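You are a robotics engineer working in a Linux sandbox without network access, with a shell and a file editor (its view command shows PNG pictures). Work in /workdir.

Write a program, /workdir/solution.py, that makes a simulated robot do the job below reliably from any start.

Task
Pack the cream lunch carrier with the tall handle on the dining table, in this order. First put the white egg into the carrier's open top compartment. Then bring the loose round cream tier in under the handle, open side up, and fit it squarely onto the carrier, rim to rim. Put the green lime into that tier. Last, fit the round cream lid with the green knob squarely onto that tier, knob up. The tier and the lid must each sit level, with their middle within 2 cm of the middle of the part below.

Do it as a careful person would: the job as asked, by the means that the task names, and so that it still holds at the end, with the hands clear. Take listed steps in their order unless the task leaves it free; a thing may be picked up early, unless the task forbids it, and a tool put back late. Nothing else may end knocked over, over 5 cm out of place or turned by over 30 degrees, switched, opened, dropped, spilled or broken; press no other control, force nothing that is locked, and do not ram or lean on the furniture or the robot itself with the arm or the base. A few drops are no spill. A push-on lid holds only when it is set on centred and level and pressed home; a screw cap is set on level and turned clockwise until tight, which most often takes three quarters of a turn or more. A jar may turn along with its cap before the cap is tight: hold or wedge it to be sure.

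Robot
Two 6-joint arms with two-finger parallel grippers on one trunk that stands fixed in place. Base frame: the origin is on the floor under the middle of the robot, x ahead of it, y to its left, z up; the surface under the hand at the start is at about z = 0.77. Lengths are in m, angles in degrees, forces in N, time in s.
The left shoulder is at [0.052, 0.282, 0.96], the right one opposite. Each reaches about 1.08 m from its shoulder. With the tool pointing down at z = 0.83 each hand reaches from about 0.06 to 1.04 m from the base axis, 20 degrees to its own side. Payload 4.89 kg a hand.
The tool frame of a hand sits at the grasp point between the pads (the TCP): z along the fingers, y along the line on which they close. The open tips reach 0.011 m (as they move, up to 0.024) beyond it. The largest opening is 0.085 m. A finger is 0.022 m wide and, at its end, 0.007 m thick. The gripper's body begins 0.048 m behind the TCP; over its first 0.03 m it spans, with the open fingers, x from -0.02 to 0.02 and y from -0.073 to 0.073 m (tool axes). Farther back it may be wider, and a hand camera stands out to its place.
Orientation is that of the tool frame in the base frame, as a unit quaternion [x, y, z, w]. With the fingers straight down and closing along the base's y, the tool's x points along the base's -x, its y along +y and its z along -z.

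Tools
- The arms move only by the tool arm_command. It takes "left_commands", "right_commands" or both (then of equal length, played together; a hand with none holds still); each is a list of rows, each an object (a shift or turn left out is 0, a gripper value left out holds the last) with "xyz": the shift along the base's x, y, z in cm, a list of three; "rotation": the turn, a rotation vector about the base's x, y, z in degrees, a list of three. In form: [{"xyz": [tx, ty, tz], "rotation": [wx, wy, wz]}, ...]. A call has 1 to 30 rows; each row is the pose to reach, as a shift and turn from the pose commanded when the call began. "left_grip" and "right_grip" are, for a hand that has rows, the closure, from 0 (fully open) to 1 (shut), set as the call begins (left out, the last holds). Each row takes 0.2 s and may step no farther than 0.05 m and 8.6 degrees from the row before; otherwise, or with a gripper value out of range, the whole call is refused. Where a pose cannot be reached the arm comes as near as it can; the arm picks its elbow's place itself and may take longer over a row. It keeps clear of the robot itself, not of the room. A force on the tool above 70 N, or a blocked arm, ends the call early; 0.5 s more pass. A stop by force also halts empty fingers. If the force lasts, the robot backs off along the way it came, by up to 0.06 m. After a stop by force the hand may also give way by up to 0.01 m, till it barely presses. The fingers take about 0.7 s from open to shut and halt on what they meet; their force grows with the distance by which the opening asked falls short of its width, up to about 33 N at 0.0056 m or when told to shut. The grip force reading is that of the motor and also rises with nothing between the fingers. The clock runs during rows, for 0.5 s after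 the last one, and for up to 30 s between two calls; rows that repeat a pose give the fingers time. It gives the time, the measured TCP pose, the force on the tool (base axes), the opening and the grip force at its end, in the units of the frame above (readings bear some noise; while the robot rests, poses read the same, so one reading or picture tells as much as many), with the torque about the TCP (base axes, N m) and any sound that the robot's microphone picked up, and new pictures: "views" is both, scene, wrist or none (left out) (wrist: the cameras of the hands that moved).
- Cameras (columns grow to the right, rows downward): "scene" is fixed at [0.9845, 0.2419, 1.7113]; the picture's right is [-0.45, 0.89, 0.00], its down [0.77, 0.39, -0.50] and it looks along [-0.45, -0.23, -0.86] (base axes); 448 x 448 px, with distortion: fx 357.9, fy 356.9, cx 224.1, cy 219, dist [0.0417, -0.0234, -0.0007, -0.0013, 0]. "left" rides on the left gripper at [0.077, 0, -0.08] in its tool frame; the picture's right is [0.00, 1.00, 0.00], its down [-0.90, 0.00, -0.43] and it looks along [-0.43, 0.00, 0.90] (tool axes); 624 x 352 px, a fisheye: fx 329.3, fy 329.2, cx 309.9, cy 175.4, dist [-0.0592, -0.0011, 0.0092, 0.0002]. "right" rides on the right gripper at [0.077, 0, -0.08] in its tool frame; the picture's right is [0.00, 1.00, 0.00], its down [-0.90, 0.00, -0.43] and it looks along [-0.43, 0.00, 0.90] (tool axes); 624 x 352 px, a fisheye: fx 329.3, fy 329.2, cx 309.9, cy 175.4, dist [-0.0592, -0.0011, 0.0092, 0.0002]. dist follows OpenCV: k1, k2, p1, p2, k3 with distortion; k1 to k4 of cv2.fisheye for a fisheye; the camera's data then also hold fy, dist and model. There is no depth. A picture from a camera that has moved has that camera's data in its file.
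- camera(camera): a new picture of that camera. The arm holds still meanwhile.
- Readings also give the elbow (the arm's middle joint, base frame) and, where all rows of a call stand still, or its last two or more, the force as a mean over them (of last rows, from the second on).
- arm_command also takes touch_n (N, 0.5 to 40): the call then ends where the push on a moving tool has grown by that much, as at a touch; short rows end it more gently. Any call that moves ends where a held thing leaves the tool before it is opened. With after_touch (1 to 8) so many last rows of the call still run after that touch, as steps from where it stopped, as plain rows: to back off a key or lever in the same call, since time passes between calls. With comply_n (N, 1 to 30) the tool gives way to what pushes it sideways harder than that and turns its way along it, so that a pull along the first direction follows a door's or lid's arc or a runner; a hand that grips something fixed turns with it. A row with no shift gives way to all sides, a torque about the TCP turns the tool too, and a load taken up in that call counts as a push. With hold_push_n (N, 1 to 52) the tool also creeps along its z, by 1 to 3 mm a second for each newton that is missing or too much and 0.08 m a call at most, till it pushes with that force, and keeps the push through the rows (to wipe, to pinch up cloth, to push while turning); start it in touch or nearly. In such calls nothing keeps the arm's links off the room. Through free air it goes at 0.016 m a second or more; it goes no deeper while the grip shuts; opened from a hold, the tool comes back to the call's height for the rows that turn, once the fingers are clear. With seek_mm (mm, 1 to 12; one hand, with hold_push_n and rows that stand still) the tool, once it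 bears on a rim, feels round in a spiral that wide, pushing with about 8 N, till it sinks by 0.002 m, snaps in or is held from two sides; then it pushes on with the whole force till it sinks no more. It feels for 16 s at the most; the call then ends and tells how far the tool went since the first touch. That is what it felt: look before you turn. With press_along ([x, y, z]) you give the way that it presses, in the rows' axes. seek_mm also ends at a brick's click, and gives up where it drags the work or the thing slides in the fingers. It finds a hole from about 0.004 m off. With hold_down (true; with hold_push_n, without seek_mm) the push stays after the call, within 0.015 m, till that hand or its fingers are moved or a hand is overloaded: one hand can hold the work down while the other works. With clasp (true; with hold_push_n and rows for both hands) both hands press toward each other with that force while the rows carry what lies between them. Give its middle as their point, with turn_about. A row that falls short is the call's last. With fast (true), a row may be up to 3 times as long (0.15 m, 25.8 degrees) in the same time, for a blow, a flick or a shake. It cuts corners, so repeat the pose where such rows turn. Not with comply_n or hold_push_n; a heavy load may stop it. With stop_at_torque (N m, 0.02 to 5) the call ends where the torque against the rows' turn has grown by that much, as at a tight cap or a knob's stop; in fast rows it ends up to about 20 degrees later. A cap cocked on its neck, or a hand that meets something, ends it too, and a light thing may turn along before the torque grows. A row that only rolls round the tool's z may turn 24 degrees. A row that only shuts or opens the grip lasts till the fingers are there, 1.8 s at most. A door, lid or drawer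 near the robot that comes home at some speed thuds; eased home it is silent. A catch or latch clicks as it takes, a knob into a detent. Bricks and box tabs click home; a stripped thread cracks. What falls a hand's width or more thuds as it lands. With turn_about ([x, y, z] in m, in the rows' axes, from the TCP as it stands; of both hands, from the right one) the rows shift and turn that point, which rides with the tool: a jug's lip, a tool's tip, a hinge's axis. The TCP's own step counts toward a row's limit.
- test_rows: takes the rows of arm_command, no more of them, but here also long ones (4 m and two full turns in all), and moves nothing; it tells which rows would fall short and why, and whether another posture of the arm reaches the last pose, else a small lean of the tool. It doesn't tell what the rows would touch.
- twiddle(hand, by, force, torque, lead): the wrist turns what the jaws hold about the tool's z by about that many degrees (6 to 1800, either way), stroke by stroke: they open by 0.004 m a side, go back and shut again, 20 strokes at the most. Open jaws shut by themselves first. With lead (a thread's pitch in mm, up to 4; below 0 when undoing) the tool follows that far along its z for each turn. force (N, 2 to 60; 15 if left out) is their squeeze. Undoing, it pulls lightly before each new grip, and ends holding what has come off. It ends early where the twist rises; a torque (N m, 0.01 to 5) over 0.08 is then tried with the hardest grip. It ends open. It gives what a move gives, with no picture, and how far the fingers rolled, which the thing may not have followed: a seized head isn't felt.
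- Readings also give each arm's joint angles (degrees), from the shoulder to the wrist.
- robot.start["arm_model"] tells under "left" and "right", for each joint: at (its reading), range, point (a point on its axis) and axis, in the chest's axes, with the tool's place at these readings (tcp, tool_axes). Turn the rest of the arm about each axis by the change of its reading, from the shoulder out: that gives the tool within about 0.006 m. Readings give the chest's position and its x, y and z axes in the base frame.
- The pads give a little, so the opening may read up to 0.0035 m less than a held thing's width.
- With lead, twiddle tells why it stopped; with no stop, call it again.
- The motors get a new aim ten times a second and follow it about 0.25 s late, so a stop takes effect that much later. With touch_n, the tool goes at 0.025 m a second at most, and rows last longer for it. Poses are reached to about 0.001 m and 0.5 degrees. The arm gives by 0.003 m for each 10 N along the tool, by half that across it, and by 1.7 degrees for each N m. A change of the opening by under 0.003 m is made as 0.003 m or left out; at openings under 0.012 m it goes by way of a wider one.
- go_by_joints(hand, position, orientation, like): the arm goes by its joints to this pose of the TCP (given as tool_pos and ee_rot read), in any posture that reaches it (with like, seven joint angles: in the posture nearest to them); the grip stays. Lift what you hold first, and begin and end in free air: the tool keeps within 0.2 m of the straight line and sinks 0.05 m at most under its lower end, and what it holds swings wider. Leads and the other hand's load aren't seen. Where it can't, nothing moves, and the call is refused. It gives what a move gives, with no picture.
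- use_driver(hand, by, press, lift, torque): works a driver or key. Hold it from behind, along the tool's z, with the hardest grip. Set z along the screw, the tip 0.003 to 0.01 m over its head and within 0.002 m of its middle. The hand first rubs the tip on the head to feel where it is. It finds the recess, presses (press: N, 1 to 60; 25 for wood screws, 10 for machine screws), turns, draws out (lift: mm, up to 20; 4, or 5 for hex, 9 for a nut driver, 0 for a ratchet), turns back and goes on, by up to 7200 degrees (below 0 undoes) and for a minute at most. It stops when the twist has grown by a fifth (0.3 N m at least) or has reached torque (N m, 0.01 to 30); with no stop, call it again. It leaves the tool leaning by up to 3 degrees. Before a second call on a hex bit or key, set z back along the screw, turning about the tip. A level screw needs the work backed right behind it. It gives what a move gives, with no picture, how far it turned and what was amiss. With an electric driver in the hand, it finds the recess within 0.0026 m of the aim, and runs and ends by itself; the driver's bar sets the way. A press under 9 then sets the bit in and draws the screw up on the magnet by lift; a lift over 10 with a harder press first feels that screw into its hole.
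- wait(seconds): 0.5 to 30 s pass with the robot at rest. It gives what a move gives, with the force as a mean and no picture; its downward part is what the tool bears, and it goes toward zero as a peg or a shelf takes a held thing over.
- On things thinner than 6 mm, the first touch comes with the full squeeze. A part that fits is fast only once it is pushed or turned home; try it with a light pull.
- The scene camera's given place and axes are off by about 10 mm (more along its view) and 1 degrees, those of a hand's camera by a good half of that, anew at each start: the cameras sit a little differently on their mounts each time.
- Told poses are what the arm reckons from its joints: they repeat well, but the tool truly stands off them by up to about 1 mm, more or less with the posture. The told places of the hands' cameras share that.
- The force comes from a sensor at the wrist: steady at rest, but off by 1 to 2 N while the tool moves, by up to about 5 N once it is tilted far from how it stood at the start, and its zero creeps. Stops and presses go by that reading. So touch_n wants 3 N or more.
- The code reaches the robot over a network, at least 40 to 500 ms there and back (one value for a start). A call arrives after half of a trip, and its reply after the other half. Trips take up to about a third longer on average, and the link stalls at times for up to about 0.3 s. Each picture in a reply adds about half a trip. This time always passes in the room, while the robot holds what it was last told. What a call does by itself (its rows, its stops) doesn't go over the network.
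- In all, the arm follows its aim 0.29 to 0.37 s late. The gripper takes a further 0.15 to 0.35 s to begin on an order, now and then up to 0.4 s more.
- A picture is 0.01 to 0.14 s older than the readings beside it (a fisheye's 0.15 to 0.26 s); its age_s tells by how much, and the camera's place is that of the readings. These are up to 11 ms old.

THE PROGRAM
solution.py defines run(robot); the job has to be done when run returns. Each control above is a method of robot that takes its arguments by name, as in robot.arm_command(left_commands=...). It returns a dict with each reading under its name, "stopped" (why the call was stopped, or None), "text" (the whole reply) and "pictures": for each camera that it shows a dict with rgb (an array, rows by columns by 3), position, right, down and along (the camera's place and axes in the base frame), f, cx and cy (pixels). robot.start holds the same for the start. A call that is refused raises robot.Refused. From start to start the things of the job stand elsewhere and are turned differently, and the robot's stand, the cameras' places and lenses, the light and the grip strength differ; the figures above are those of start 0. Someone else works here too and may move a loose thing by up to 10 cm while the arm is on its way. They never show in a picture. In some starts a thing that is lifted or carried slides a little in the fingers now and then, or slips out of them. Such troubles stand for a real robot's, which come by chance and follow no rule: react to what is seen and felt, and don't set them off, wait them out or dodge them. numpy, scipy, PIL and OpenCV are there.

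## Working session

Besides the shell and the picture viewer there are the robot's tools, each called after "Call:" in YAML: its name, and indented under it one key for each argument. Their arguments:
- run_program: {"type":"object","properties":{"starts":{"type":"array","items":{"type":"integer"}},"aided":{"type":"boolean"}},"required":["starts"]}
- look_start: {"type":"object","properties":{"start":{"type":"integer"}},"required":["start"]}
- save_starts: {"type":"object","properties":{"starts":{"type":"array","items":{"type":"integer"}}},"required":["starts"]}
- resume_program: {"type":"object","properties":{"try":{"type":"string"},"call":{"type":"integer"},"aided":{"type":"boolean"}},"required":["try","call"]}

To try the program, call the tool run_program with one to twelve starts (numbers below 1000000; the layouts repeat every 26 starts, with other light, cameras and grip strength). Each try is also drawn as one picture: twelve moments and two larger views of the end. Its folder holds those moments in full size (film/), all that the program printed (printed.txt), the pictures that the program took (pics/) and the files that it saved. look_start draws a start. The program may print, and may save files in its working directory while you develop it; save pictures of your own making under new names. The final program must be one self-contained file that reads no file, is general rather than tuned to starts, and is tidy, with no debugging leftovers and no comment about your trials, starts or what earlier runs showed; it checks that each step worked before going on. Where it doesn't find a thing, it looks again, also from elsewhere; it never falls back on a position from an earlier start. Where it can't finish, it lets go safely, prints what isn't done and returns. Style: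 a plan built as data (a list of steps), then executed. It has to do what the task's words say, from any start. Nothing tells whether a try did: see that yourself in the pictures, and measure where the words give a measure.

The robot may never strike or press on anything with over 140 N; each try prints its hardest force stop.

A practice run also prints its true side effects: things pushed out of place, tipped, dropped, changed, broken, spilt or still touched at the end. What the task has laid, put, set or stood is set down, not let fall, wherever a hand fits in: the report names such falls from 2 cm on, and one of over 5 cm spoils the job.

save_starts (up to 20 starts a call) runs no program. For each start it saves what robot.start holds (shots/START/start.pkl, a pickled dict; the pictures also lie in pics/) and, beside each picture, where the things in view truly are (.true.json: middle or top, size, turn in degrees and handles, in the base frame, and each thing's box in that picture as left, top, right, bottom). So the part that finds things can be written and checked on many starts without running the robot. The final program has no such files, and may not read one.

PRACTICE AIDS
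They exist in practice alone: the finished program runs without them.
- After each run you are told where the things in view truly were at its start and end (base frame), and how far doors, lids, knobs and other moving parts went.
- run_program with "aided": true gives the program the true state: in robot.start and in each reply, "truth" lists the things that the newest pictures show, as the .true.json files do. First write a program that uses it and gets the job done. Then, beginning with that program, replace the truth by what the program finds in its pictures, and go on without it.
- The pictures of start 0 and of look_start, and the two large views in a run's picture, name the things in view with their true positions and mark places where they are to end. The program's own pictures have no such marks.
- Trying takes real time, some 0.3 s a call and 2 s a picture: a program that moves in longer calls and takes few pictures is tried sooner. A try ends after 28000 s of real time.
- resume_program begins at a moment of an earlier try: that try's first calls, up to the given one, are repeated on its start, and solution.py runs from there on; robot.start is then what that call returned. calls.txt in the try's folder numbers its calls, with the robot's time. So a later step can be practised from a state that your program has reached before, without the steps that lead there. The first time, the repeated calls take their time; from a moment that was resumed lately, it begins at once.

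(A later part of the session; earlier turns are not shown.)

Call:
run_program:
  starts: [1,4,5,7,8,9,10,12,13,14,15,16]
  aided: true

```text
start 1: the program ran to its end; ended at 347 s after 133 calls; force stops 0; side effects: none; picture: runs/009_start1/film.png
truly, at the start (base frame, m): duck egg middle [0.753, -0.072, 0.79], turned 174.0 degrees; lunch carrier tier top [0.76, -0.22, 0.829], turned 180.0 degrees; lunch carrier tier middle [0.486, 0.269, 0.799], turned -24.0 degrees; lunch carrier tier middle [0.76, -0.22, 0.848], turned 180.0 degrees; lime middle [0.432, 0.002, 0.789], turned -136.0 degrees; lunch carrier tier top [0.486, 0.269, 0.78], turned -24.0 degrees; lunch carrier lid middle [0.888, 0.187, 0.792], turned -176.0 degrees; peanuts jar lid middle [0.43, 0.1, 0.854], turned 180.0 degrees; toothpick pot lid middle [0.435, 0.57, 0.857], turned 180.0 degrees; lunch carrier middle [0.76, -0.22, 0.903], turned 180.0 degrees; peanuts jar middle [0.43, 0.1, 0.814], turned 180.0 degrees; toothpick pot middle [0.435, 0.57, 0.808], turned 180.0 degrees; knotted prawn cracker bag middle [0.575, 0.68, 0.812], turned -160.0 degrees
truly, at the end (base frame, m): lunch carrier tier middle [0.76, -0.22, 0.902], turned -77.0 degrees; lunch carrier tier middle [0.76, -0.22, 0.848], turned 180.0 degrees; lunch carrier lid middle [0.76, -0.221, 0.949], turned -101.0 degrees; toothpick pot lid middle [0.435, 0.57, 0.857], turned 180.0 degrees; toothpick pot middle [0.435, 0.57, 0.808], turned 180.0 degrees
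put the egg into the top compartment: the egg has moved

start 4: the program ran to its end; ended at 316 s after 126 calls; force stops 0; side effects: none; picture: runs/009_start4/film.png
truly, at the start (base frame, m): duck egg middle [0.727, 0.109, 0.79], turned -1.0 degrees; lunch carrier tier top [0.76, -0.22, 0.829], turned -180.0 degrees; lunch carrier tier middle [0.423, 0.356, 0.799], turned 166.0 degrees; lunch carrier tier middle [0.76, -0.22, 0.848], turned -180.0 degrees; lime middle [0.604, 0.036, 0.789], turned -87.0 degrees; lunch carrier tier top [0.423, 0.356, 0.78], turned 166.0 degrees; lunch carrier lid middle [0.727, 0.296, 0.792], turned -33.0 degrees; peanuts jar lid middle [0.43, 0.1, 0.854], turned 180.0 degrees; toothpick pot lid middle [0.435, 0.57, 0.857], turned -180.0 degrees; lunch carrier middle [0.76, -0.22, 0.903], turned 180.0 degrees; peanuts jar middle [0.43, 0.1, 0.814], turned -180.0 degrees; toothpick pot middle [0.435, 0.57, 0.808], turned -180.0 degrees; ice flask lid middle [0.925, -0.03, 0.943], turned -180.0 degrees
truly, at the end (base frame, m): lunch carrier tier middle [0.76, -0.22, 0.902], turned 114.0 degrees; lunch carrier tier middle [0.76, -0.22, 0.848], turned -180.0 degrees; lunch carrier lid middle [0.76, -0.219, 0.949], turned -4.0 degrees; toothpick pot lid middle [0.435, 0.57, 0.857], turned -180.0 degrees; toothpick pot middle [0.435, 0.57, 0.808], turned -180.0 degrees

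start 5: the program ran to its end; ended at 323 s after 124 calls; force stops 0; side effects: none; picture: runs/009_start5/film.png
truly, at the start (base frame, m): duck egg middle [0.603, 0.055, 0.79], turned 16.0 degrees; lunch carrier tier top [0.71, -0.22, 0.829], turned 180.0 degrees; lunch carrier tier middle [0.431, 0.413, 0.799], turned -136.0 degrees; lunch carrier tier middle [0.71, -0.22, 0.848], turned 180.0 degrees; lime middle [0.604, -0.098, 0.789], turned 143.0 degrees; lunch carrier tier top [0.431, 0.413, 0.78], turned -136.0 degrees; lunch carrier lid middle [0.834, 0.198, 0.792], turned 178.0 degrees; lunch carrier middle [0.71, -0.22, 0.903], turned 180.0 degrees; peanuts jar lid middle [0.38, 0.1, 0.854], turned 180.0 degrees; peanuts jar middle [0.38, 0.1, 0.814], turned 180.0 degrees; ice flask lid middle [0.875, -0.03, 0.943], turned 180.0 degrees; toothpick pot lid middle [0.385, 0.57, 0.857], turned 180.0 degrees
truly, at the end (base frame, m): lunch carrier tier middle [0.71, -0.219, 0.902], turned -144.0 degrees; lunch carrier tier middle [0.71, -0.22, 0.848], turned 180.0 degrees; lunch carrier lid middle [0.71, -0.22, 0.949], turned -107.0 degrees; toothpick pot lid middle [0.385, 0.57, 0.857], turned 180.0 degrees; toothpick pot middle [0.385, 0.57, 0.808], turned 180.0 degrees

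start 7: the program ran to its end; ended at 308 s after 124 calls; force stops 0; side effects: none; picture: runs/009_start7/film.png
truly, at the start (base frame, m): duck egg middle [0.693, 0.012, 0.79], turned 104.0 degrees; lunch carrier tier top [0.71, -0.27, 0.829], turned 180.0 degrees; lunch carrier tier middle [0.483, 0.352, 0.799], turned 80.0 degrees; lunch carrier tier middle [0.71, -0.27, 0.848], turned 180.0 degrees; lime middle [0.509, -0.221, 0.789], turned -95.0 degrees; lunch carrier tier top [0.483, 0.352, 0.78], turned 80.0 degrees; lunch carrier lid middle [0.733, 0.227, 0.792], turned 38.0 degrees; peanuts jar lid middle [0.38, 0.05, 0.854], turned 180.0 degrees; lunch carrier middle [0.71, -0.27, 0.903], turned 180.0 degrees; peanuts jar middle [0.38, 0.05, 0.814], turned 180.0 degrees; toothpick pot lid middle [0.385, 0.52, 0.857], turned 180.0 degrees; ice flask lid middle [0.875, -0.08, 0.943], turned 180.0 degrees; toothpick pot middle [0.385, 0.52, 0.808], turned 180.0 degrees; ice flask middle [0.875, -0.085, 0.845], turned 180.0 degrees; knotted rice cake bag middle [0.79, 0.54, 0.826], turned -160.0 degrees
truly, at the end (base frame, m): lunch carrier tier middle [0.709, -0.269, 0.902], turned 46.0 degrees; lunch carrier tier middle [0.71, -0.27, 0.848], turned 180.0 degrees; lunch carrier lid middle [0.709, -0.268, 0.949], turned 97.0 degrees; toothpick pot lid middle [0.385, 0.52, 0.857], turned 180.0 degrees; toothpick pot middle [0.385, 0.52, 0.808], turned 180.0 degrees; knotted prawn cracker bag middle [0.525, 0.63, 0.812], turned -160.0 degrees

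start 8: the program ran to its end; ended at 321 s after 124 calls; force stops 0; side effects: none; picture: runs/009_start8/film.png
truly, at the start (base frame, m): duck egg middle [0.575, -0.134, 0.79], turned -140.0 degrees; lunch carrier tier top [0.76, -0.32, 0.829], turned -180.0 degrees; lunch carrier tier middle [0.439, 0.241, 0.799], turned -39.0 degrees; lunch carrier tier middle [0.76, -0.32, 0.848], turned -180.0 degrees; lime middle [0.441, -0.289, 0.789], turned 49.0 degrees; lunch carrier tier top [0.439, 0.241, 0.78], turned -39.0 degrees; lunch carrier lid middle [0.763, 0.149, 0.792], turned -173.0 degrees; peanuts jar lid middle [0.43, 0.0, 0.854], turned 180.0 degrees; peanuts jar middle [0.43, 0.0, 0.814], turned -180.0 degrees; toothpick pot lid middle [0.435, 0.47, 0.857], turned -180.0 degrees; lunch carrier middle [0.76, -0.32, 0.903], turned 180.0 degrees; toothpick pot middle [0.435, 0.47, 0.808], turned -180.0 degrees
truly, at the end (base frame, m): lunch carrier tier middle [0.759, -0.32, 0.902], turned -79.0 degrees; lunch carrier tier middle [0.76, -0.32, 0.848], turned -180.0 degrees; lunch carrier lid middle [0.76, -0.32, 0.949], turned -129.0 degrees; toothpick pot lid middle [0.435, 0.47, 0.857], turned -180.0 degrees; toothpick pot middle [0.435, 0.47, 0.808], turned -180.0 degrees

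start 9: the program ran to its end; ended at 322 s after 128 calls; force stops 0; side effects: none; picture: runs/009_start9/film.png
truly, at the start (base frame, m): duck egg middle [0.644, -0.1, 0.79], turned 32.0 degrees; lunch carrier tier top [0.76, -0.32, 0.829], turned 180.0 degrees; lunch carrier tier middle [0.664, 0.196, 0.799], turned -141.0 degrees; lunch carrier tier middle [0.76, -0.32, 0.848], turned 180.0 degrees; lime middle [0.484, -0.288, 0.789], turned -68.0 degrees; lunch carrier tier top [0.664, 0.196, 0.78], turned -141.0 degrees; lunch carrier lid middle [0.874, 0.046, 0.792], turned 86.0 degrees; peanuts jar lid middle [0.43, 0.0, 0.854], turned 180.0 degrees; lunch carrier middle [0.76, -0.32, 0.903], turned 180.0 degrees; peanuts jar middle [0.43, 0.0, 0.814], turned 180.0 degrees; ice flask lid middle [0.925, -0.13, 0.943], turned 180.0 degrees; toothpick pot lid middle [0.435, 0.47, 0.857], turned 180.0 degrees; ice flask middle [0.925, -0.135, 0.845], turned 180.0 degrees
truly, at the end (base frame, m): lunch carrier tier middle [0.761, -0.319, 0.902], turned -128.0 degrees; lunch carrier tier middle [0.76, -0.32, 0.848], turned 180.0 degrees; lunch carrier lid middle [0.761, -0.318, 0.949], turned -170.0 degrees; toothpick pot lid middle [0.435, 0.47, 0.857], turned 180.0 degrees; toothpick pot middle [0.435, 0.47, 0.808], turned 180.0 degrees
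fit the loose tier onto the carrier: the tier has moved

start 10: the program ran to its end; ended at 381 s after 154 calls; force stops 0; side effects: none; picture: runs/009_start10/film.png
truly, at the start (base frame, m): duck egg middle [0.597, 0.011, 0.79], turned 99.0 degrees; lunch carrier tier top [0.71, -0.22, 0.829], turned 180.0 degrees; lunch carrier tier middle [0.391, 0.261, 0.799], turned -17.0 degrees; lunch carrier tier middle [0.71, -0.22, 0.848], turned 180.0 degrees; lime middle [0.508, -0.052, 0.789], turned -144.0 degrees; lunch carrier tier top [0.391, 0.261, 0.78], turned -17.0 degrees; lunch carrier lid middle [0.698, 0.19, 0.792], turned 16.0 degrees; lunch carrier middle [0.71, -0.22, 0.903], turned 180.0 degrees; knotted rice cake bag middle [0.79, 0.59, 0.826], turned -160.0 degrees; ice flask lid middle [0.875, -0.03, 0.943], turned 180.0 degrees; toothpick pot lid middle [0.385, 0.57, 0.857], turned 180.0 degrees; knotted prawn cracker bag middle [0.525, 0.68, 0.812], turned -160.0 degrees; toothpick pot middle [0.385, 0.57, 0.808], turned 180.0 degrees; ice flask middle [0.875, -0.035, 0.845], turned 180.0 degrees; peanuts jar lid middle [0.38, 0.1, 0.854], turned 180.0 degrees
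truly, at the end (base frame, m): lunch carrier tier middle [0.71, -0.219, 0.902], turned -143.0 degrees; lunch carrier tier middle [0.71, -0.22, 0.848], turned 180.0 degrees; lunch carrier lid middle [0.71, -0.218, 0.949], turned 62.0 degrees

start 12: the program ran to its end; ended at 327 s after 125 calls; force stops 0; side effects: none; picture: runs/009_start12/film.png
truly, at the start (base frame, m): duck egg middle [0.709, -0.015, 0.79], turned -132.0 degrees; lunch carrier tier top [0.76, -0.27, 0.829], turned 180.0 degrees; lunch carrier tier middle [0.572, 0.177, 0.799], turned 176.0 degrees; lunch carrier tier middle [0.76, -0.27, 0.848], turned 180.0 degrees; lime middle [0.421, -0.131, 0.789], turned -81.0 degrees; lunch carrier tier top [0.572, 0.177, 0.78], turned 176.0 degrees; lunch carrier lid middle [0.822, 0.269, 0.792], turned 138.0 degrees; peanuts jar lid middle [0.43, 0.05, 0.854], turned 180.0 degrees; peanuts jar middle [0.43, 0.05, 0.814], turned 180.0 degrees; lunch carrier middle [0.76, -0.27, 0.903], turned 180.0 degrees; toothpick pot lid middle [0.435, 0.52, 0.857], turned 180.0 degrees; toothpick pot middle [0.435, 0.52, 0.808], turned 180.0 degrees
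truly, at the end (base frame, m): lunch carrier tier middle [0.76, -0.27, 0.902], turned 143.0 degrees; lunch carrier tier middle [0.76, -0.27, 0.848], turned 180.0 degrees; lunch carrier lid middle [0.76, -0.27, 0.949], turned -162.0 degrees; toothpick pot lid middle [0.435, 0.52, 0.857], turned 180.0 degrees; toothpick pot middle [0.435, 0.52, 0.808], turned 180.0 degrees

start 13: the program ran to its end; ended at 386 s after 155 calls; force stops 0; side effects: none; picture: runs/009_start13/film.png
truly, at the start (base frame, m): duck egg middle [0.666, 0.036, 0.79], turned -6.0 degrees; lunch carrier tier top [0.71, -0.22, 0.829], turned 180.0 degrees; lunch carrier tier middle [0.551, 0.328, 0.799], turned -63.0 degrees; lunch carrier tier middle [0.71, -0.22, 0.848], turned 180.0 degrees; lime middle [0.691, -0.045, 0.789], turned -152.0 degrees; lunch carrier tier top [0.551, 0.328, 0.78], turned -63.0 degrees; lunch carrier lid middle [0.802, 0.241, 0.792], turned 5.0 degrees; peanuts jar lid middle [0.38, 0.1, 0.854], turned 180.0 degrees; lunch carrier middle [0.71, -0.22, 0.903], turned 180.0 degrees; peanuts jar middle [0.38, 0.1, 0.814], turned 180.0 degrees; toothpick pot lid middle [0.385, 0.57, 0.857], turned 180.0 degrees; ice flask lid middle [0.875, -0.03, 0.943], turned 180.0 degrees
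truly, at the end (base frame, m): lunch carrier tier middle [0.71, -0.219, 0.902], turned -72.0 degrees; lunch carrier tier middle [0.71, -0.22, 0.848], turned 180.0 degrees; lunch carrier lid middle [0.709, -0.219, 0.949], turned 80.0 degrees; toothpick pot lid middle [0.385, 0.57, 0.857], turned 180.0 degrees; toothpick pot middle [0.385, 0.57, 0.808], turned 180.0 degrees

start 14: the program ran to its end; ended at 350 s after 125 calls; force stops 0; side effects: none; picture: runs/009_start14/film.png
truly, at the start (base frame, m): duck egg middle [0.58, 0.127, 0.79], turned 136.0 degrees; lunch carrier tier top [0.71, -0.22, 0.829], turned 180.0 degrees; lunch carrier tier middle [0.388, 0.408, 0.799], turned 123.0 degrees; lunch carrier tier middle [0.71, -0.22, 0.848], turned 180.0 degrees; lime middle [0.402, -0.109, 0.789], turned 112.0 degrees; lunch carrier tier top [0.388, 0.408, 0.78], turned 123.0 degrees; lunch carrier lid middle [0.744, 0.341, 0.792], turned 179.0 degrees; lunch carrier middle [0.71, -0.22, 0.903], turned 180.0 degrees; toothpick pot lid middle [0.385, 0.57, 0.857], turned 180.0 degrees; ice flask lid middle [0.875, -0.03, 0.943], turned 180.0 degrees; toothpick pot middle [0.385, 0.57, 0.808], turned 180.0 degrees; knotted prawn cracker bag middle [0.525, 0.68, 0.812], turned -160.0 degrees; peanuts jar lid middle [0.38, 0.1, 0.854], turned 180.0 degrees; knotted rice cake bag middle [0.79, 0.59, 0.826], turned -160.0 degrees; ice flask middle [0.875, -0.035, 0.845], turned 180.0 degrees; peanuts jar middle [0.38, 0.1, 0.814], turned 180.0 degrees
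truly, at the end (base frame, m): lunch carrier tier middle [0.71, -0.22, 0.902], turned 95.0 degrees; lunch carrier tier middle [0.71, -0.22, 0.848], turned 180.0 degrees; lunch carrier lid middle [0.71, -0.219, 0.949], turned -121.0 degrees; toothpick pot lid middle [0.385, 0.57, 0.857], turned 180.0 degrees; toothpick pot middle [0.385, 0.57, 0.808], turned 180.0 degrees

start 15: the program ran to its end; ended at 313 s after 125 calls; force stops 0; side effects: none; picture: runs/009_start15/film.png
truly, at the start (base frame, m): duck egg middle [0.702, 0.03, 0.79], turned -180.0 degrees; lunch carrier tier top [0.71, -0.27, 0.829], turned 180.0 degrees; lunch carrier tier middle [0.422, 0.217, 0.799], turned 47.0 degrees; lunch carrier tier middle [0.71, -0.27, 0.848], turned 180.0 degrees; lime middle [0.479, -0.16, 0.789], turned -7.0 degrees; lunch carrier tier top [0.422, 0.217, 0.78], turned 47.0 degrees; lunch carrier lid middle [0.781, 0.267, 0.792], turned -8.0 degrees; lunch carrier middle [0.71, -0.27, 0.903], turned 180.0 degrees; ice flask lid middle [0.875, -0.08, 0.943], turned 180.0 degrees; peanuts jar lid middle [0.38, 0.05, 0.854], turned 180.0 degrees; ice flask middle [0.875, -0.085, 0.845], turned 180.0 degrees; peanuts jar middle [0.38, 0.05, 0.814], turned 180.0 degrees; toothpick pot lid middle [0.385, 0.52, 0.857], turned 180.0 degrees
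truly, at the end (base frame, m): lunch carrier tier middle [0.71, -0.27, 0.902], turned -2.0 degrees; lunch carrier tier middle [0.71, -0.27, 0.848], turned 180.0 degrees; lunch carrier lid middle [0.71, -0.269, 0.949], turned 52.0 degrees; toothpick pot lid middle [0.385, 0.52, 0.857], turned 180.0 degrees; toothpick pot middle [0.385, 0.52, 0.808], turned 180.0 degrees; knotted prawn cracker bag middle [0.525, 0.63, 0.812], turned -160.0 degrees

start 16: the program ran to its end; ended at 353 s after 125 calls; force stops 0; side effects: none; picture: runs/009_start16/film.png
truly, at the start (base frame, m): duck egg middle [0.615, -0.121, 0.79], turned 119.0 degrees; lunch carrier tier top [0.71, -0.27, 0.829], turned 180.0 degrees; lunch carrier tier middle [0.416, 0.278, 0.799], turned -78.0 degrees; lunch carrier tier middle [0.71, -0.27, 0.848], turned 180.0 degrees; lime middle [0.373, -0.14, 0.789], turned -70.0 degrees; lunch carrier tier top [0.416, 0.278, 0.78], turned -78.0 degrees; lunch carrier lid middle [0.683, 0.123, 0.792], turned -97.0 degrees; lunch carrier middle [0.71, -0.27, 0.903], turned 180.0 degrees; peanuts jar lid middle [0.38, 0.05, 0.854], turned 180.0 degrees; ice flask lid middle [0.875, -0.08, 0.943], turned 180.0 degrees; peanuts jar middle [0.38, 0.05, 0.814], turned 180.0 degrees; ice flask middle [0.875, -0.085, 0.845], turned 180.0 degrees; knotted rice cake bag middle [0.79, 0.54, 0.826], turned -160.0 degrees
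truly, at the end (base frame, m): lunch carrier tier middle [0.71, -0.27, 0.902], turned -121.0 degrees; lunch carrier tier middle [0.71, -0.27, 0.848], turned 180.0 degrees; lunch carrier lid middle [0.71, -0.27, 0.949], turned -53.0 degrees; toothpick pot lid middle [0.385, 0.52, 0.857], turned 180.0 degrees; toothpick pot middle [0.385, 0.52, 0.808], turned 180.0 degrees; knotted prawn cracker bag middle [0.525, 0.63, 0.812], turned -160.0 degrees
```

```bash
cd /workdir && for s in 1 9 10 13; do echo "== $s"; cat runs/009_start$s/dbg.txt | cut -c1-230; done | head -230
```

```text
== 1
    7.8 left {'left_grip': 0.0}  [0.5507, 0.3219, 1.1601] w 0.0851 0.1 F [-0.6, 0.6, -0.6] 
    28.6 right {'right_grip': 0.0}  [0.4197, -0.42, 1.16] w 0.0851 0.0 F [-0.3, -0.4, -0.4] 
57.0 see_handle [0, 1, 2, 3, 4, 5, 6, 7] yaw -0.5 / 180.0 cpu 0.4
57.0 see_top [0, 1, 2, 3, 4, 5, 6, 7] [0.4, -1.3, -0.0] tilt 0.0/0 cpu 0.0
57.0 study [0, 1, 2, 3, 4, 5, 6, 7] 
      tier [0.4, -0.5, 0.0] tilt 0.0/0 merit 0.96 at [0.486 0.268]
      carrier [0.3, -1.3, -0.0] tilt 0.0/0 merit 0.95 at [ 0.76  -0.221]
      lime [0.1, -0.8, -0.0] tilt 0.0/0 merit 0.95 at [0.432 0.001]
      egg [0.7, -1.0, -0.0] tilt 0.0/0 merit 0.94 at [ 0.754 -0.073]
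      lid [0.7, -0.6, 0.0] tilt 0.0/0 merit 0.88 at [0.889 0.186]
      mounts [ 3.7 -4.4  3.7 -9.   6.9 -0.2] [ 3.   2.1 -8.4  6.8  3.7  2.3] cpu 8.2
    67.4 right {'right_grip': 0.15294117647058836}  [0.4001, -0.2193, 1.1599] w 0.0724 0.0 F [0.3, 0.2, 0.0] 
72.7 see_again [8] egg True [0.7, -0.9, 0.0] tilt 0.0/0 merit 0.94 cpu 0.1
    76.4 right {'touch_n': 4.0}  [0.7485, -0.0728, 0.8002] w 0.0724 0.1 F [-0.4, -1.4, 0.3] 
76.4 see_again [9] egg True [5.0, -1.0, 0.0] tilt 0.0/0 merit 0.62 cpu 0.2
!!! put the egg into the top compartment: the egg has moved
    80.7 right {'right_grip': 0.15294117647058836}  [0.7486, -0.0729, 0.85] w 0.0724 0.0 F [-0.2, -1.4, 0.3] 
84.8 see_again [10] egg True [2.4, -0.9, 0.0] tilt 0.0/0 merit 0.66 cpu 0.1
    88.8 right {'touch_n': 4.0}  [0.7495, -0.0673, 0.8011] w 0.0724 0.0 F [0.5, 0.3, 1.1] 
88.8 see_again [11] egg True [0.5, -0.6, 0.0] tilt 0.0/0 merit 0.78 cpu 0.1
    90.5 right {'touch_n': 4.0}  [0.7467, -0.0677, 0.8024] w 0.0724 0.0 F [0.3, -0.5, 0.7] 
    92.5 right {'right_grip': 0.5529411764705883}  [0.7467, -0.0677, 0.8023] w 0.0429 15.3 F [0.2, -0.8, 0.6] 
110.1 see_again [12, 13] carrier True [-0.5, -0.8, -0.0] tilt 0.0/0 merit 0.92 cpu 0.1
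110.1 see_top [12, 13] [-0.6, -0.7, -0.0] tilt 0.0/0 cpu 0.0
    115.0 right {'touch_n': 5.0}  [0.7589, -0.2758, 0.9321] w 0.042 12.3 F [-0.6, -1.1, -1.7] 
    118.9 right {'touch_n': 5.0}  [0.7594, -0.236, 0.8845] w 0.042 12.4 F [-0.6, -0.7, -1.8] 
    122.2 right {'touch_n': 4.0} stopped in row 13 (right hand): TOUCH's line, as far along as  [0.7594, -0.2364, 0.8641] w 0.042 12.5 F [-0.2, -0.7, -0.9] 
    123.9 right {'right_grip': 0.40000000000000013}  [0.7593, -0.2365, 0.864] w 0.0513 0.0 F [0.0, -0.9, -1.2] 
    129.9 right {'right_grip': 0.0}  [0.7586, -0.3363, 0.9388] w 0.0851 0.1 F [0.0, -0.3, -0.7] 
133.1 see_again [14, 15] carrier True [-0.2, -1.4, -0.0] tilt 0.0/0 merit 0.95 cpu 0.1
133.1 see_top [14, 15] [-0.2, -1.3, -0.0] tilt 0.0/0 cpu 0.0
133.1 see_in_carrier None egg [0.2, 0.3, -0.0] tilt 0.0/0 true [0.755, -0.227, 0.849] mounts [ 3.7 -2.7  4.3 -6.6  6.3 -0.1] [ 2.9  1.6 -7.8  5.7  3.9  2.5] cpu 0.8
    144.3 right {'right_grip': 0.6}  [0.7587, -0.2878, 1.0358] w 0.0343 0.1 F [0.1, 0.1, -0.6] 
151.2 see_again [16] tier True [0.9, -0.5, 0.0] tilt 0.0/0 merit 0.94 cpu 0.1
    155.2 right {'touch_n': 4.0}  [0.5518, 0.2313, 0.8148] w 0.0343 0.1 F [0.3, 0.0, -0.1] 
155.2 see_again [17] tier True [0.9, -0.5, 0.0] tilt 0.0/0 merit 0.92 cpu 0.1
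    157.5 right {'right_grip': 1.0}  [0.5518, 0.2313, 0.8148] w 0.0064 41.3 F [0.2, 0.0, -0.3] 
159.8 see_load [18] tier [2.0, 0.1, 0.5] tilt 0.2/0 load [ 8.8 72.5 44.5] cpu 0.1
178.7 see_again [19, 20] carrier True [-0.2, -1.1, -0.0] tilt 0.0/0 merit 0.95 cpu 0.1
178.7 see_top [19, 20] [-0.2, -1.1, -0.0] tilt 0.0/0 cpu 0.0
178.7 see_load [19, 20] tier [0.0, -1.5, 0.6] tilt 0.7/1 load [ 8.7 72.5 44.8] cpu 0.1
    183.5 right {'touch_n': 5.0}  [0.7672, -0.3588, 0.9337] w 0.0064 41.5 F [0.4, -0.3, -1.1] 
    187.2 right {'touch_n': 5.0}  [0.7686, -0.2942, 0.9336] w 0.0064 41.6 F [-0.1, 0.1, -1.7] 
    190.2 right {'touch_n': 4.0} stopped in row 11 (right hand): TOUCH's line, as far along as  [0.7683, -0.2939, 0.918] w 0.0064 41.4 F [0.1, 0.6, -0.3] 
    192.1 right {'right_grip': 0.7176470588235294}  [0.7684, -0.294, 0.918] w 0.024 0.1 F [0.0, 0.4, -0.6] 
    197.7 right {'right_grip': 0.0}  [0.7677, -0.3637, 0.978] w 0.0851 0.1 F [0.3, 0.4, -0.6] 
202.7 see_again [21, 22] carrier True [-0.2, -1.4, -0.0] tilt 0.0/0 merit 0.91 cpu 0.1
202.7 see_top [21, 22] [-0.2, -1.3, -0.0] tilt 0.0/0 cpu 0.0
202.7 see_in_carrier None tier [-0.4, -1.5, 0.0] tilt 0.2/0 true [0.76, -0.22, 0.902] mounts [ 3.8 -2.6  4.6 -6.7  6.2  0.2] [ 2.8  1.3 -7.7  5.1  4.1  2.6] cpu 0.3
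    213.1 right {'right_grip': 0.15294117647058836}  [0.7585, -0.3474, 1.0453] w 0.0724 0.1 F [0.1, -0.4, -1.1] 
218.4 see_again [23] lime True [0.3, -0.8, -0.0] tilt 0.0/0 merit 0.95 cpu 0.1
    222.2 right {'touch_n': 4.0}  [0.4302, -0.0018, 0.8011] w 0.0724 0.1 F [0.0, -0.3, -0.3] 
222.2 see_again [24] lime True [0.2, -0.8, -0.0] tilt 0.0/0 merit 0.92 cpu 0.1
    225.3 right {'right_grip': 0.5764705882352942}  [0.4303, -0.0018, 0.8015] w 0.042 19.8 F [-0.4, -0.4, 2.4] 
242.1 see_again [25, 26] carrier True [-0.2, -1.4, -0.0] tilt 0.0/0 merit 0.87 cpu 0.1
242.1 see_top [25, 26] [-0.3, -1.5, -0.0] tilt 0.0/0 cpu 0.0
    247.0 right {'touch_n': 5.0}  [0.7594, -0.2766, 0.9852] w 0.042 19.7 F [-0.4, -0.9, -1.8] 
    251.0 right {'touch_n': 5.0}  [0.7598, -0.238, 0.9392] w 0.042 19.6 F [-0.5, -0.8, -1.3] 
    254.9 right {'touch_n': 4.0} stopped in row 16 (right hand): TOUCH's line, as far along as  [0.7594, -0.2373, 0.9144] w 0.042 19.3 F [-0.4, -0.4, -0.6] 
    257.0 right {'right_grip': 0.4117647058823529}  [0.7594, -0.2374, 0.9144] w 0.0504 0.2 F [-0.4, -0.5, -1.2] 
    263.0 right {'right_grip': 0.0}  [0.7584, -0.3376, 0.9893] w 0.0851 0.0 F [-0.7, -0.5, -1.3] 
266.1 see_again [27, 28] carrier True [-0.1, -1.4, -0.0] tilt 0.0/0 merit 0.91 cpu 0.1
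266.1 see_top [27, 28] [0.0, -1.3, -0.0] tilt 0.0/0 cpu 0.0
266.1 see_in_carrier None lime [-0.4, -1.6, -0.0] tilt 0.0/0 true [0.759, -0.224, 0.902] mounts [ 4.  -2.8  4.9 -7.2  5.8  0.4] [ 2.7  1.4 -7.6  5.3  4.3  2.8] cpu 0.4
    276.4 right {'right_grip': 0.45882352941176474}  [0.7592, -0.2889, 1.0897] w 0.0464 0.1 F [0.3, 0.3, -0.5] 
281.7 see_again [29] lid True [0.9, -0.8, 0.0] tilt 0.0/0 merit 0.85 cpu 0.1
    285.5 right {'touch_n': 4.0}  [0.878, 0.1826, 0.827] w 0.0464 0.0 F [-0.9, -1.6, 0.5] 
285.5 see_again [30] lid True [1.0, -0.8, 0.0] tilt 0.0/0 merit 0.84 cpu 0.2
    288.6 right {'right_grip': 1.0}  [0.8776, 0.1828, 0.826] w 0.0235 42.0 F [-0.7, -1.8, 0.8] 
290.9 see_load [31] lid [-0.1, -0.5, 0.8] tilt 0.2/0 load [34.9  0.9 44.7] cpu 0.1
311.7 see_again [32, 33] carrier True [-0.1, -1.5, -0.0] tilt 0.0/0 merit 0.91 cpu 0.2
311.7 see_top [32, 33] [0.1, -1.4, -0.0] tilt 0.0/0 cpu 0.0
311.7 see_load [32, 33] lid [-0.1, -1.2, -0.1] tilt 0.7/0 load [38.4  0.6 47.6] cpu 0.1
    316.6 right {'touch_n': 5.0}  [0.7599, -0.2986, 0.9999] w 0.0231 41.9 F [-1.0, -1.0, -2.4] 
    320.4 right {'touch_n': 5.0}  [0.7601, -0.2329, 0.9997] w 0.0231 41.8 F [-1.1, -1.4, -2.5] 
    323.0 right {'touch_n': 4.0} stopped in row 10 (right hand): TOUCH's line, as far along as  [0.7599, -0.2334, 0.9867] w 0.0231 42.0 F [-1.0, -1.3, -0.2] 
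    324.7 right {'right_grip': 0.45882352941176474}  [0.7599, -0.2334, 0.9868] w 0.046 0.1 F [-0.9, -1.3, -1.4] 
    330.4 right {'right_grip': 0.0}  [0.7584, -0.3436, 1.0169] w 0.0851 0.1 F [-1.3, -1.0, -1.8] 
333.5 see_again [34, 35] carrier True [-0.1, -1.8, -0.0] tilt 0.0/0 merit 0.94 cpu 0.2
333.5 see_top [34, 35] [-0.0, -1.7, -0.0] tilt 0.0/0 cpu 0.0
333.5 see_in_carrier None lid [-0.1, -1.3, -0.3] tilt 0.2/0 true [0.76, -0.221, 0.949] mounts [ 3.8 -2.7  5.  -7.3  6.1  0.4] [ 2.7  1.1 -7.6  4.7  4.1  2.8] cpu 0.3
END {'egg': ([0.755, -0.227, 0.849], 0), 'tier': ([0.76, -0.22, 0.902], 0), 'comp': ([0.76, -0.22, 0.848], 0), 'lime': ([0.759, -0.224, 0.902], 0), 'lid': ([0.76, -0.221, 0.949], 0), 'carrier': ([0.76, -0.22, 0.903], 0)}
== 9
    7.3 left {'left_grip': 0.0}  [0.5972, 0.1228, 1.1597] w 0.0851 0.0 F [-0.5, -0.2, 0.0] 
    26.6 right {'right_grip': 0.0}  [0.4198, -0.4198, 1.16] w 0.0851 0.0 F [0.1, -0.4, 0.2] 
53.8 see_handle [0, 1, 2, 3, 4, 5, 6, 7] yaw -1.6 / 180.0 cpu 0.4
53.8 see_top [0, 1, 2, 3, 4, 5, 6, 7] [-0.7, -0.9, 0.0] tilt 0.0/0 cpu 0.0
53.8 study [0, 1, 2, 3, 4, 5, 6, 7] 
      lime [-0.7, -1.0, -0.0] tilt 0.0/0 merit 0.99 at [ 0.483 -0.289]
      egg [-0.8, -0.7, 0.0] tilt 0.0/0 merit 0.96 at [ 0.643 -0.101]
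      tier [-0.5, -0.1, -0.0] tilt 0.0/0 merit 0.96 at [0.664 0.196]
      lid [-0.2, -0.7, -0.0] tilt 0.0/0 merit 0.92 at [0.874 0.045]
      carrier [-0.8, -0.9, 0.0] tilt 0.0/0 merit 0.92 at [ 0.759 -0.321]
      mounts [-4.2 -0.4  0.5  0.1  5.7  4.3] [-3.5  8.5  3.1 -1.9  0.2 -5.4] cpu 8.0
    63.7 right {'right_grip': 0.15294117647058836}  [0.4002, -0.2195, 1.1599] w 0.072 0.0 F [-0.3, 0.1, 0.2] 
68.0 see_again [8] egg True [-0.7, -0.6, 0.0] tilt 0.0/0 merit 0.96 cpu 0.1
    71.8 right {'touch_n': 4.0}  [0.6415, -0.1024, 0.8014] w 0.072 0.1 F [-0.5, -0.8, 1.2] 
71.8 see_again [9] egg True [-0.7, -0.6, 0.0] tilt 0.0/0 merit 0.96 cpu 0.1
    74.5 right {'right_grip': 0.5529411764705883}  [0.6415, -0.1023, 0.8016] w 0.0421 9.2 F [-0.1, -1.0, 1.0] 
91.6 see_again [10, 11] carrier True [0.2, -0.5, 0.0] tilt 0.0/0 merit 0.85 cpu 0.1
91.6 see_top [10, 11] [0.3, -0.4, -0.0] tilt 0.0/0 cpu 0.0
    96.2 right {'touch_n': 5.0}  [0.7596, -0.375, 0.9315] w 0.0421 8.9 F [-0.7, -2.3, -1.8] 
    100.0 right {'touch_n': 5.0}  [0.7595, -0.3357, 0.8848] w 0.0421 9.2 F [-1.0, -2.7, -1.2] 
    103.6 right {'touch_n': 4.0} stopped in row 14 (right hand): TOUCH's line, as far along as  [0.7598, -0.3366, 0.8613] w 0.0421 8.7 F [-1.4, -1.9, -0.4] 
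    105.2 right {'right_grip': 0.40000000000000013}  [0.7598, -0.3365, 0.8613] w 0.0513 0.1 F [-1.2, -1.6, -0.8] 
    110.9 right {'right_grip': 0.0}  [0.7565, -0.4367, 0.9361] w 0.0851 0.1 F [-0.6, -1.9, -1.1] 
113.9 see_again [12, 13] carrier True [0.1, -0.6, 0.0] tilt 0.0/0 merit 0.96 cpu 0.1
113.9 see_top [12, 13] [0.1, -0.5, 0.0] tilt 0.0/0 cpu 0.0
113.9 see_in_carrier None egg [0.8, 1.1, 0.0] tilt 0.0/0 true [0.76, -0.326, 0.849] mounts [-5.4 -0.2  0.7  0.4  7.1  3.8] [-4.   8.2  3.7 -2.5  1.1 -5.4] cpu 0.9
    125.0 right {'right_grip': 0.6}  [0.7586, -0.3873, 1.0354] w 0.034 0.0 F [-0.3, -0.3, -0.2] 
130.3 see_again [14] tier True [-0.2, -0.2, 0.0] tilt 0.0/0 merit 0.94 cpu 0.2
!!! fit the loose tier onto the carrier: the tier has moved
    134.1 right {'right_grip': 0.6}  [0.7009, 0.1314, 0.9146] w 0.034 0.0 F [0.1, -0.2, -0.5] 
137.5 see_again [15] tier True [-0.7, -0.3, 0.0] tilt 0.0/0 merit 0.96 cpu 0.1
    141.3 right {'touch_n': 4.0}  [0.6816, 0.1641, 0.815] w 0.034 0.0 F [0.3, -0.2, 0.3] 
141.3 see_again [16] tier True [-0.7, -0.2, 0.0] tilt 0.0/0 merit 0.96 cpu 0.1
    143.4 right {'right_grip': 1.0}  [0.6816, 0.1641, 0.815] w 0.0085 24.3 F [0.3, -0.2, 0.3] 
145.6 see_load [17] tier [-0.0, -1.1, 0.9] tilt 0.8/0 load [-0.4 73.2 45.2] cpu 0.1
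163.1 see_again [18, 19] carrier True [0.3, -0.2, 0.0] tilt 0.0/0 merit 0.96 cpu 0.1
163.1 see_top [18, 19] [0.3, 0.0, 0.0] tilt 0.0/0 cpu 0.0
163.1 see_load [18, 19] tier [0.1, -0.9, 1.1] tilt 0.6/1 load [-0.4 72.5 45.2] cpu 0.1
    167.7 right {'touch_n': 5.0}  [0.7558, -0.4583, 0.9333] w 0.0085 24.0 F [-0.2, -0.3, -1.1] 
    171.2 right {'touch_n': 5.0}  [0.758, -0.3927, 0.9337] w 0.0085 24.0 F [0.2, -0.3, -0.7] 
    174.1 right {'touch_n': 4.0} stopped in row 11 (right hand): TOUCH's line, as far along as  [0.7584, -0.3929, 0.9181] w 0.0085 24.1 F [0.4, 0.5, 0.7] 
    175.6 right {'right_grip': 0.7176470588235294}  [0.7584, -0.3928, 0.9181] w 0.0239 0.0 F [0.5, 0.0, 0.0] 
    181.0 right {'right_grip': 0.0}  [0.756, -0.4629, 0.9778] w 0.0849 0.0 F [-0.7, 0.9, -0.4] 
185.8 see_again [20, 21] carrier True [0.0, -0.6, 0.0] tilt 0.0/0 merit 0.90 cpu 0.1
185.8 see_top [20, 21] [0.1, -0.5, -0.0] tilt 0.0/0 cpu 0.0
185.8 see_in_carrier None tier [0.3, -0.7, -0.1] tilt 0.3/0 true [0.761, -0.319, 0.902] mounts [-5.8 -0.1  0.7  0.5  7.5  3.7] [-3.7  8.   3.9 -2.8  0.4 -5.6] cpu 0.3
    196.1 right {'right_grip': 0.15294117647058836}  [0.7567, -0.4465, 1.0452] w 0.072 0.0 F [-0.9, -1.5, -1.3] 
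201.3 see_again [22] lime True [-0.5, -0.9, -0.0] tilt 0.0/0 merit 0.98 cpu 0.1
    205.2 right {'touch_n': 4.0}  [0.4805, -0.2888, 0.8006] w 0.072 0.1 F [-0.3, -0.4, 0.9] 
205.2 see_again [23] lime True [-0.6, -0.8, -0.0] tilt 0.0/0 merit 0.95 cpu 0.1
    208.0 right {'right_grip': 0.5764705882352942}  [0.4804, -0.2888, 0.8009] w 0.0407 9.6 F [-0.4, -0.5, 1.2] 
223.0 see_again [24, 25] carrier True [-0.0, -0.3, 0.0] tilt 0.0/0 merit 0.82 cpu 0.1
223.0 see_top [24, 25] [-0.0, -0.1, 0.0] tilt 0.0/0 cpu 0.0
    227.7 right {'touch_n': 5.0}  [0.7594, -0.374, 0.9847] w 0.0407 8.8 F [-1.4, -2.6, -1.5] 
    231.4 right {'touch_n': 5.0}  [0.7607, -0.3349, 0.9388] w 0.0407 9.0 F [-1.2, -2.4, -1.2] 
    235.3 right {'touch_n': 4.0} stopped in row 16 (right hand): TOUCH's line, as far along as  [0.7607, -0.3353, 0.9142] w 0.0407 9.1 F [-0.4, -2.1, 0.2] 
    236.9 right {'right_grip': 0.4117647058823529}  [0.7607, -0.3352, 0.9143] w 0.0504 0.1 F [-0.7, -2.2, -0.9] 
    242.7 right {'right_grip': 0.0}  [0.7573, -0.4354, 0.9891] w 0.0851 0.0 F [-1.3, -1.6, -1.1] 
245.6 see_again [26, 27] carrier True [0.5, -0.1, 0.0] tilt 0.0/0 merit 0.89 cpu 0.2
245.6 see_top [26, 27] [0.2, -0.2, 0.0] tilt 0.0/0 cpu 0.0
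245.6 see_in_carrier None lime [0.8, -0.6, 0.0] tilt 0.0/0 true [0.761, -0.324, 0.902] mounts [-6.1 -0.1  0.6  0.7  7.9  3.8] [-3.8  8.   4.  -2.9  0.5 -5.5] cpu 0.5
    255.9 right {'right_grip': 0.45882352941176474}  [0.7596, -0.386, 1.0892] w 0.0465 0.1 F [0.2, -0.1, -0.3] 
262.8 see_again [28] lid True [-0.3, -0.7, -0.0] tilt 0.0/0 merit 0.93 cpu 0.2
    266.6 right {'touch_n': 4.0}  [0.8631, 0.0484, 0.8267] w 0.0465 0.0 F [-1.1, -0.5, 2.9] 
266.6 see_again [29] lid True [-0.4, -0.6, -0.0] tilt 0.0/0 merit 0.93 cpu 0.2
    268.8 right {'right_grip': 1.0}  [0.8631, 0.0484, 0.8268] w 0.0237 24.0 F [-1.6, -0.5, 3.2] 
271.0 see_load [30] lid [-0.4, 0.1, -0.6] tilt 0.3/0 load [36.4  0.1 45.1] cpu 0.1
287.6 see_again [31, 32] carrier True [0.6, -0.2, 0.0] tilt 0.0/0 merit 0.91 cpu 0.1
287.6 see_top [31, 32] [0.5, -0.1, 0.0] tilt 0.0/0 cpu 0.0
287.6 see_load [31, 32] lid [0.3, -0.5, 0.2] tilt 0.9/0 load [36.4 -0.4 44.6] cpu 0.1
    292.3 right {'touch_n': 5.0}  [0.7589, -0.3957, 0.9965] w 0.0237 23.4 F [-1.6, -3.9, -2.1] 
    296.1 right {'touch_n': 5.0}  [0.7605, -0.3298, 0.9958] w 0.0237 24.2 F [-2.4, -4.1, -2.2] 
    298.6 right {'touch_n': 4.0} stopped in row 9 (right hand): TOUCH's line, as far along as t [0.7604, -0.3298, 0.9833] w 0.0237 24.0 F [-2.4, -3.4, -0.9] 
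    300.4 right {'right_grip': 0.45882352941176474}  [0.7604, -0.3298, 0.9833] w 0.0465 0.2 F [-2.3, -3.5, -1.1] 
    305.9 right {'right_grip': 0.0}  [0.7571, -0.4398, 1.013] w 0.0851 0.1 F [-2.1, -3.5, -2.0] 
308.9 see_again [33, 34] carrier True [0.0, -0.3, 0.0] tilt 0.0/0 merit 0.82 cpu 0.2
308.9 see_top [33, 34] [0.2, -0.1, 0.0] tilt 0.0/0 cpu 0.0
308.9 see_in_carrier None lid [-0.0, -0.7, 0.1] tilt 0.1/0 true [0.761, -0.318, 0.949] mounts [-6.1 -0.   0.6  0.9  7.9  3.7] [-4.   8.1  4.1 -2.8  0.8 -5.8] cpu 0.4
END {'egg': ([0.76, -0.326, 0.849], 0), 'tier': ([0.761, -0.319, 0.902], 0), 'comp': ([0.76, -0.32, 0.848], 0), 'lime': ([0.761, -0.324, 0.902], 0), 'lid': ([0.761, -0.318, 0.949], 0), 'carrier': ([0.76, -0.32, 0.903], 0)}
== 10
    7.1 left {'left_grip': 0.0}  [0.6747, 0.3741, 1.1598] w 0.0851 0.0 F [0.2, 0.1, 0.5] 
    25.8 right {'right_grip': 0.0}  [0.4203, -0.4201, 1.1596] w 0.0851 0.1 F [-0.2, -0.4, 0.6] 
52.2 see_handle [0, 1, 2, 3, 4, 5, 6, 7] yaw -0.2 / 180.0 cpu 0.4
52.2 see_top [0, 1, 2, 3, 4, 5, 6, 7] [-0.9, -0.4, 0.0] tilt 0.0/0 cpu 0.0
52.2 study [0, 1, 2, 3, 4, 5, 6, 7] 
      egg [-0.9, 0.0, -0.0] tilt 0.0/0 merit 0.99 at [0.596 0.011]
      lime [-1.5, 0.0, -0.0] tilt 0.0/0 merit 0.99 at [ 0.507 -0.052]
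      carrier [-1.0, -0.3, 0.0] tilt 0.0/0 merit 0.94 at [ 0.709 -0.22 ]
      tier [-0.5, 0.7, 0.0] tilt 0.0/0 merit 0.91 at [0.39  0.262]
      lid [-0.2, 0.4, 0.0] tilt 0.0/0 merit 0.85 at [0.698 0.19 ]
      mounts [ 3.2  0.1 -7.3  0.7  9.6  6.8] [ -1.9   2.8  -0.6 -10.8   7.5   0.5] cpu 7.5
    61.5 right {'right_grip': 0.15294117647058836}  [0.3995, -0.2195, 1.1595] w 0.0719 0.1 F [0.0, 0.0, -0.4] 
66.8 see_again [8] egg True [-0.7, -0.1, -0.0] tilt 0.0/0 merit 0.99 cpu 0.1
    70.3 right {'touch_n': 4.0}  [0.596, 0.0143, 0.8008] w 0.0719 0.1 F [0.8, -0.1, 0.7] 
70.3 see_again [9] egg True [-0.7, -0.1, 0.0] tilt 0.0/0 merit 0.99 cpu 0.1
    72.9 right {'right_grip': 0.5529411764705883}  [0.596, 0.0143, 0.801] w 0.0419 8.2 F [0.8, -0.1, 1.1] 
90.8 see_again [10, 11] carrier True [-0.5, 0.8, -0.0] tilt 0.0/0 merit 0.92 cpu 0.1
90.8 see_top [10, 11] [-0.4, 1.0, -0.0] tilt 0.0/0 cpu 0.0
    95.2 right {'touch_n': 5.0}  [0.7094, -0.2736, 0.932] w 0.0419 8.4 F [0.2, -1.3, -1.5] 
    98.9 right {'touch_n': 5.0}  [0.7096, -0.2346, 0.8843] w 0.0419 8.0 F [-0.6, -1.3, -0.3] 
    102.5 right {'touch_n': 4.0} stopped in row 15 (right hand): TOUCH's line, as far along as  [0.7094, -0.2346, 0.8607] w 0.0419 8.2 F [-1.3, -1.0, -0.2] 
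    104.0 right {'right_grip': 0.40000000000000013}  [0.7093, -0.2346, 0.8607] w 0.0508 0.1 F [-0.1, -1.0, -1.1] 
    109.6 right {'right_grip': 0.0}  [0.7091, -0.3354, 0.9356] w 0.0848 0.1 F [0.2, -0.9, -1.2] 
112.5 see_again [12, 13] carrier True [-0.5, 0.6, -0.0] tilt 0.0/0 merit 0.96 cpu 0.1
112.5 see_top [12, 13] [-0.5, 0.7, -0.0] tilt 0.0/0 cpu 0.0
112.5 see_in_carrier None egg None true [0.71, -0.224, 0.849] mounts [ 2.2  2.3 -6.8  3.9 10.6  7.1] [ -3.1   2.8   0.2 -10.8   9.5   0.7] cpu 0.9
    119.7 left {'left_grip': 0.0}  [0.6363, -0.0646, 1.0375] w 0.0851 0.0 F [0.0, -0.4, 0.8] 
    150.0 right {'right_grip': 0.0}  [0.4197, -0.4199, 1.1588] w 0.0848 0.1 F [-0.1, 0.2, -0.6] 
171.4 see_handle [14, 15, 16, 17, 18, 19, 20, 21, 22] yaw 1.1 / 180.0 cpu 0.4
171.4 see_top [14, 15, 16, 17, 18, 19, 20, 21, 22] [-0.6, -0.1, -0.0] tilt 0.0/0 cpu 0.0
171.4 study [14, 15, 16, 17, 18, 19, 20, 21, 22] 
      tier [0.1, 1.1, 0.0] tilt 0.0/0 merit 0.91 at [0.391 0.262]
      lime [-1.1, 0.1, -0.0] tilt 0.0/0 merit 0.91 at [ 0.507 -0.052]
      carrier [-0.7, -0.0, -0.0] tilt 0.0/0 merit 0.90 at [ 0.709 -0.22 ]
      lid [0.1, 0.7, 0.0] tilt 0.0/0 merit 0.84 at [0.698 0.191]
      mounts [ 3.3  2.7 -7.3  5.2  9.1  7.2] [ -3.2   3.   -0.  -10.4   9.6   0.7] cpu 3.1
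    175.7 right {'right_grip': 0.0}  [0.4492, -0.2499, 1.1601] w 0.0848 0.1 F [0.1, -0.7, -0.9] 
187.8 see_again [23, 24] carrier True [-0.3, 0.6, -0.0] tilt 0.0/0 merit 0.96 cpu 0.2
187.8 see_top [23, 24] [-0.3, 0.6, -0.0] tilt 0.0/0 cpu 0.0
187.8 see_in_carrier None egg [0.0, 1.5, -0.0] tilt 0.0/0 true [0.71, -0.224, 0.849] mounts [ 3.   2.8 -7.2  5.4  9.5  7.2] [ -3.3   3.1   0.1 -10.3   9.8   0.6] cpu 1.0
    198.1 right {'right_grip': 0.6}  [0.711, -0.2873, 1.0348] w 0.0337 0.1 F [-0.7, -0.6, -0.5] 
205.1 see_again [25] tier True [-0.1, 0.9, 0.0] tilt 0.0/0 merit 0.89 cpu 0.2
    208.5 right {'touch_n': 4.0}  [0.4559, 0.2988, 0.8149] w 0.0337 0.1 F [0.7, -0.2, 0.0] 
208.5 see_again [26] tier True [-0.2, 0.8, 0.0] tilt 0.0/0 merit 0.91 cpu 0.2
    210.6 right {'right_grip': 1.0}  [0.4558, 0.2988, 0.8149] w 0.005 18.6 F [0.0, -0.2, 0.2] 
212.7 see_load [27] tier [0.3, 1.1, 0.7] tilt 0.5/1 load [-9.6 71.  44.5] cpu 0.1
231.1 see_again [28, 29] carrier True [-0.1, 1.1, -0.0] tilt 0.0/0 merit 0.95 cpu 0.2
231.1 see_top [28, 29] [-0.0, 1.2, -0.0] tilt 0.0/0 cpu 0.0
231.1 see_load [28, 29] tier [0.1, -0.4, -0.0] tilt 0.8/0 load [-10.   70.9  45.5] cpu 0.1
    235.5 right {'touch_n': 5.0}  [0.703, -0.3556, 0.9328] w 0.005 19.4 F [-0.3, -1.1, -0.9] 
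    239.0 right {'touch_n': 5.0}  [0.7019, -0.2906, 0.9343] w 0.005 19.0 F [-0.1, -0.9, -0.7] 
    241.8 right {'touch_n': 4.0} stopped in row 11 (right hand): TOUCH's line, as far along as  [0.7018, -0.2905, 0.9179] w 0.005 18.9 F [0.5, -0.5, 1.2] 
    243.3 right {'right_grip': 0.7176470588235294}  [0.7018, -0.2905, 0.9179] w 0.0241 0.0 F [0.7, -0.5, -0.1] 
    248.6 right {'right_grip': 0.0}  [0.7027, -0.3602, 0.9777] w 0.0851 0.0 F [0.2, 0.6, -0.4] 
253.3 see_again [30, 31] carrier True [-0.5, 0.6, -0.0] tilt 0.0/0 merit 0.91 cpu 0.2
253.3 see_top [30, 31] [-0.3, 0.7, -0.0] tilt 0.0/0 cpu 0.0
253.3 see_in_carrier None tier [-0.6, 0.7, -0.2] tilt 0.3/0 true [0.71, -0.219, 0.902] mounts [ 2.8  2.8 -7.2  5.3  9.7  7.3] [ -3.6   3.    0.4 -10.5  10.4   0.6] cpu 0.4
    262.7 right {'right_grip': 0.15294117647058836}  [0.7123, -0.3457, 1.0451] w 0.0723 0.0 F [-0.6, -0.9, -1.4] 
267.4 see_again [32] lime True [-0.9, -0.2, -0.0] tilt 0.0/0 merit 0.92 cpu 0.2
    270.9 right {'touch_n': 4.0}  [0.5045, -0.0534, 0.8008] w 0.0723 0.0 F [0.0, -0.7, 0.1] 
270.9 see_again [33] lime True [-0.9, -0.3, -0.0] tilt 0.0/0 merit 0.89 cpu 0.2
    273.6 right {'right_grip': 0.5764705882352942}  [0.5044, -0.0533, 0.8011] w 0.0403 8.9 F [-0.3, -0.2, 0.0] 
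288.1 see_again [34, 35] carrier True [-0.4, 0.9, -0.0] tilt 0.0/0 merit 0.88 cpu 0.2
288.1 see_top [34, 35] [-0.5, 1.2, -0.0] tilt 0.0/0 cpu 0.0
    292.5 right {'touch_n': 5.0}  [0.7098, -0.2739, 0.9852] w 0.0403 9.1 F [0.5, -1.3, -1.4] 
    296.2 right {'touch_n': 5.0}  [0.71, -0.2328, 0.9385] w 0.0403 9.5 F [-0.3, -1.1, -0.9] 
```

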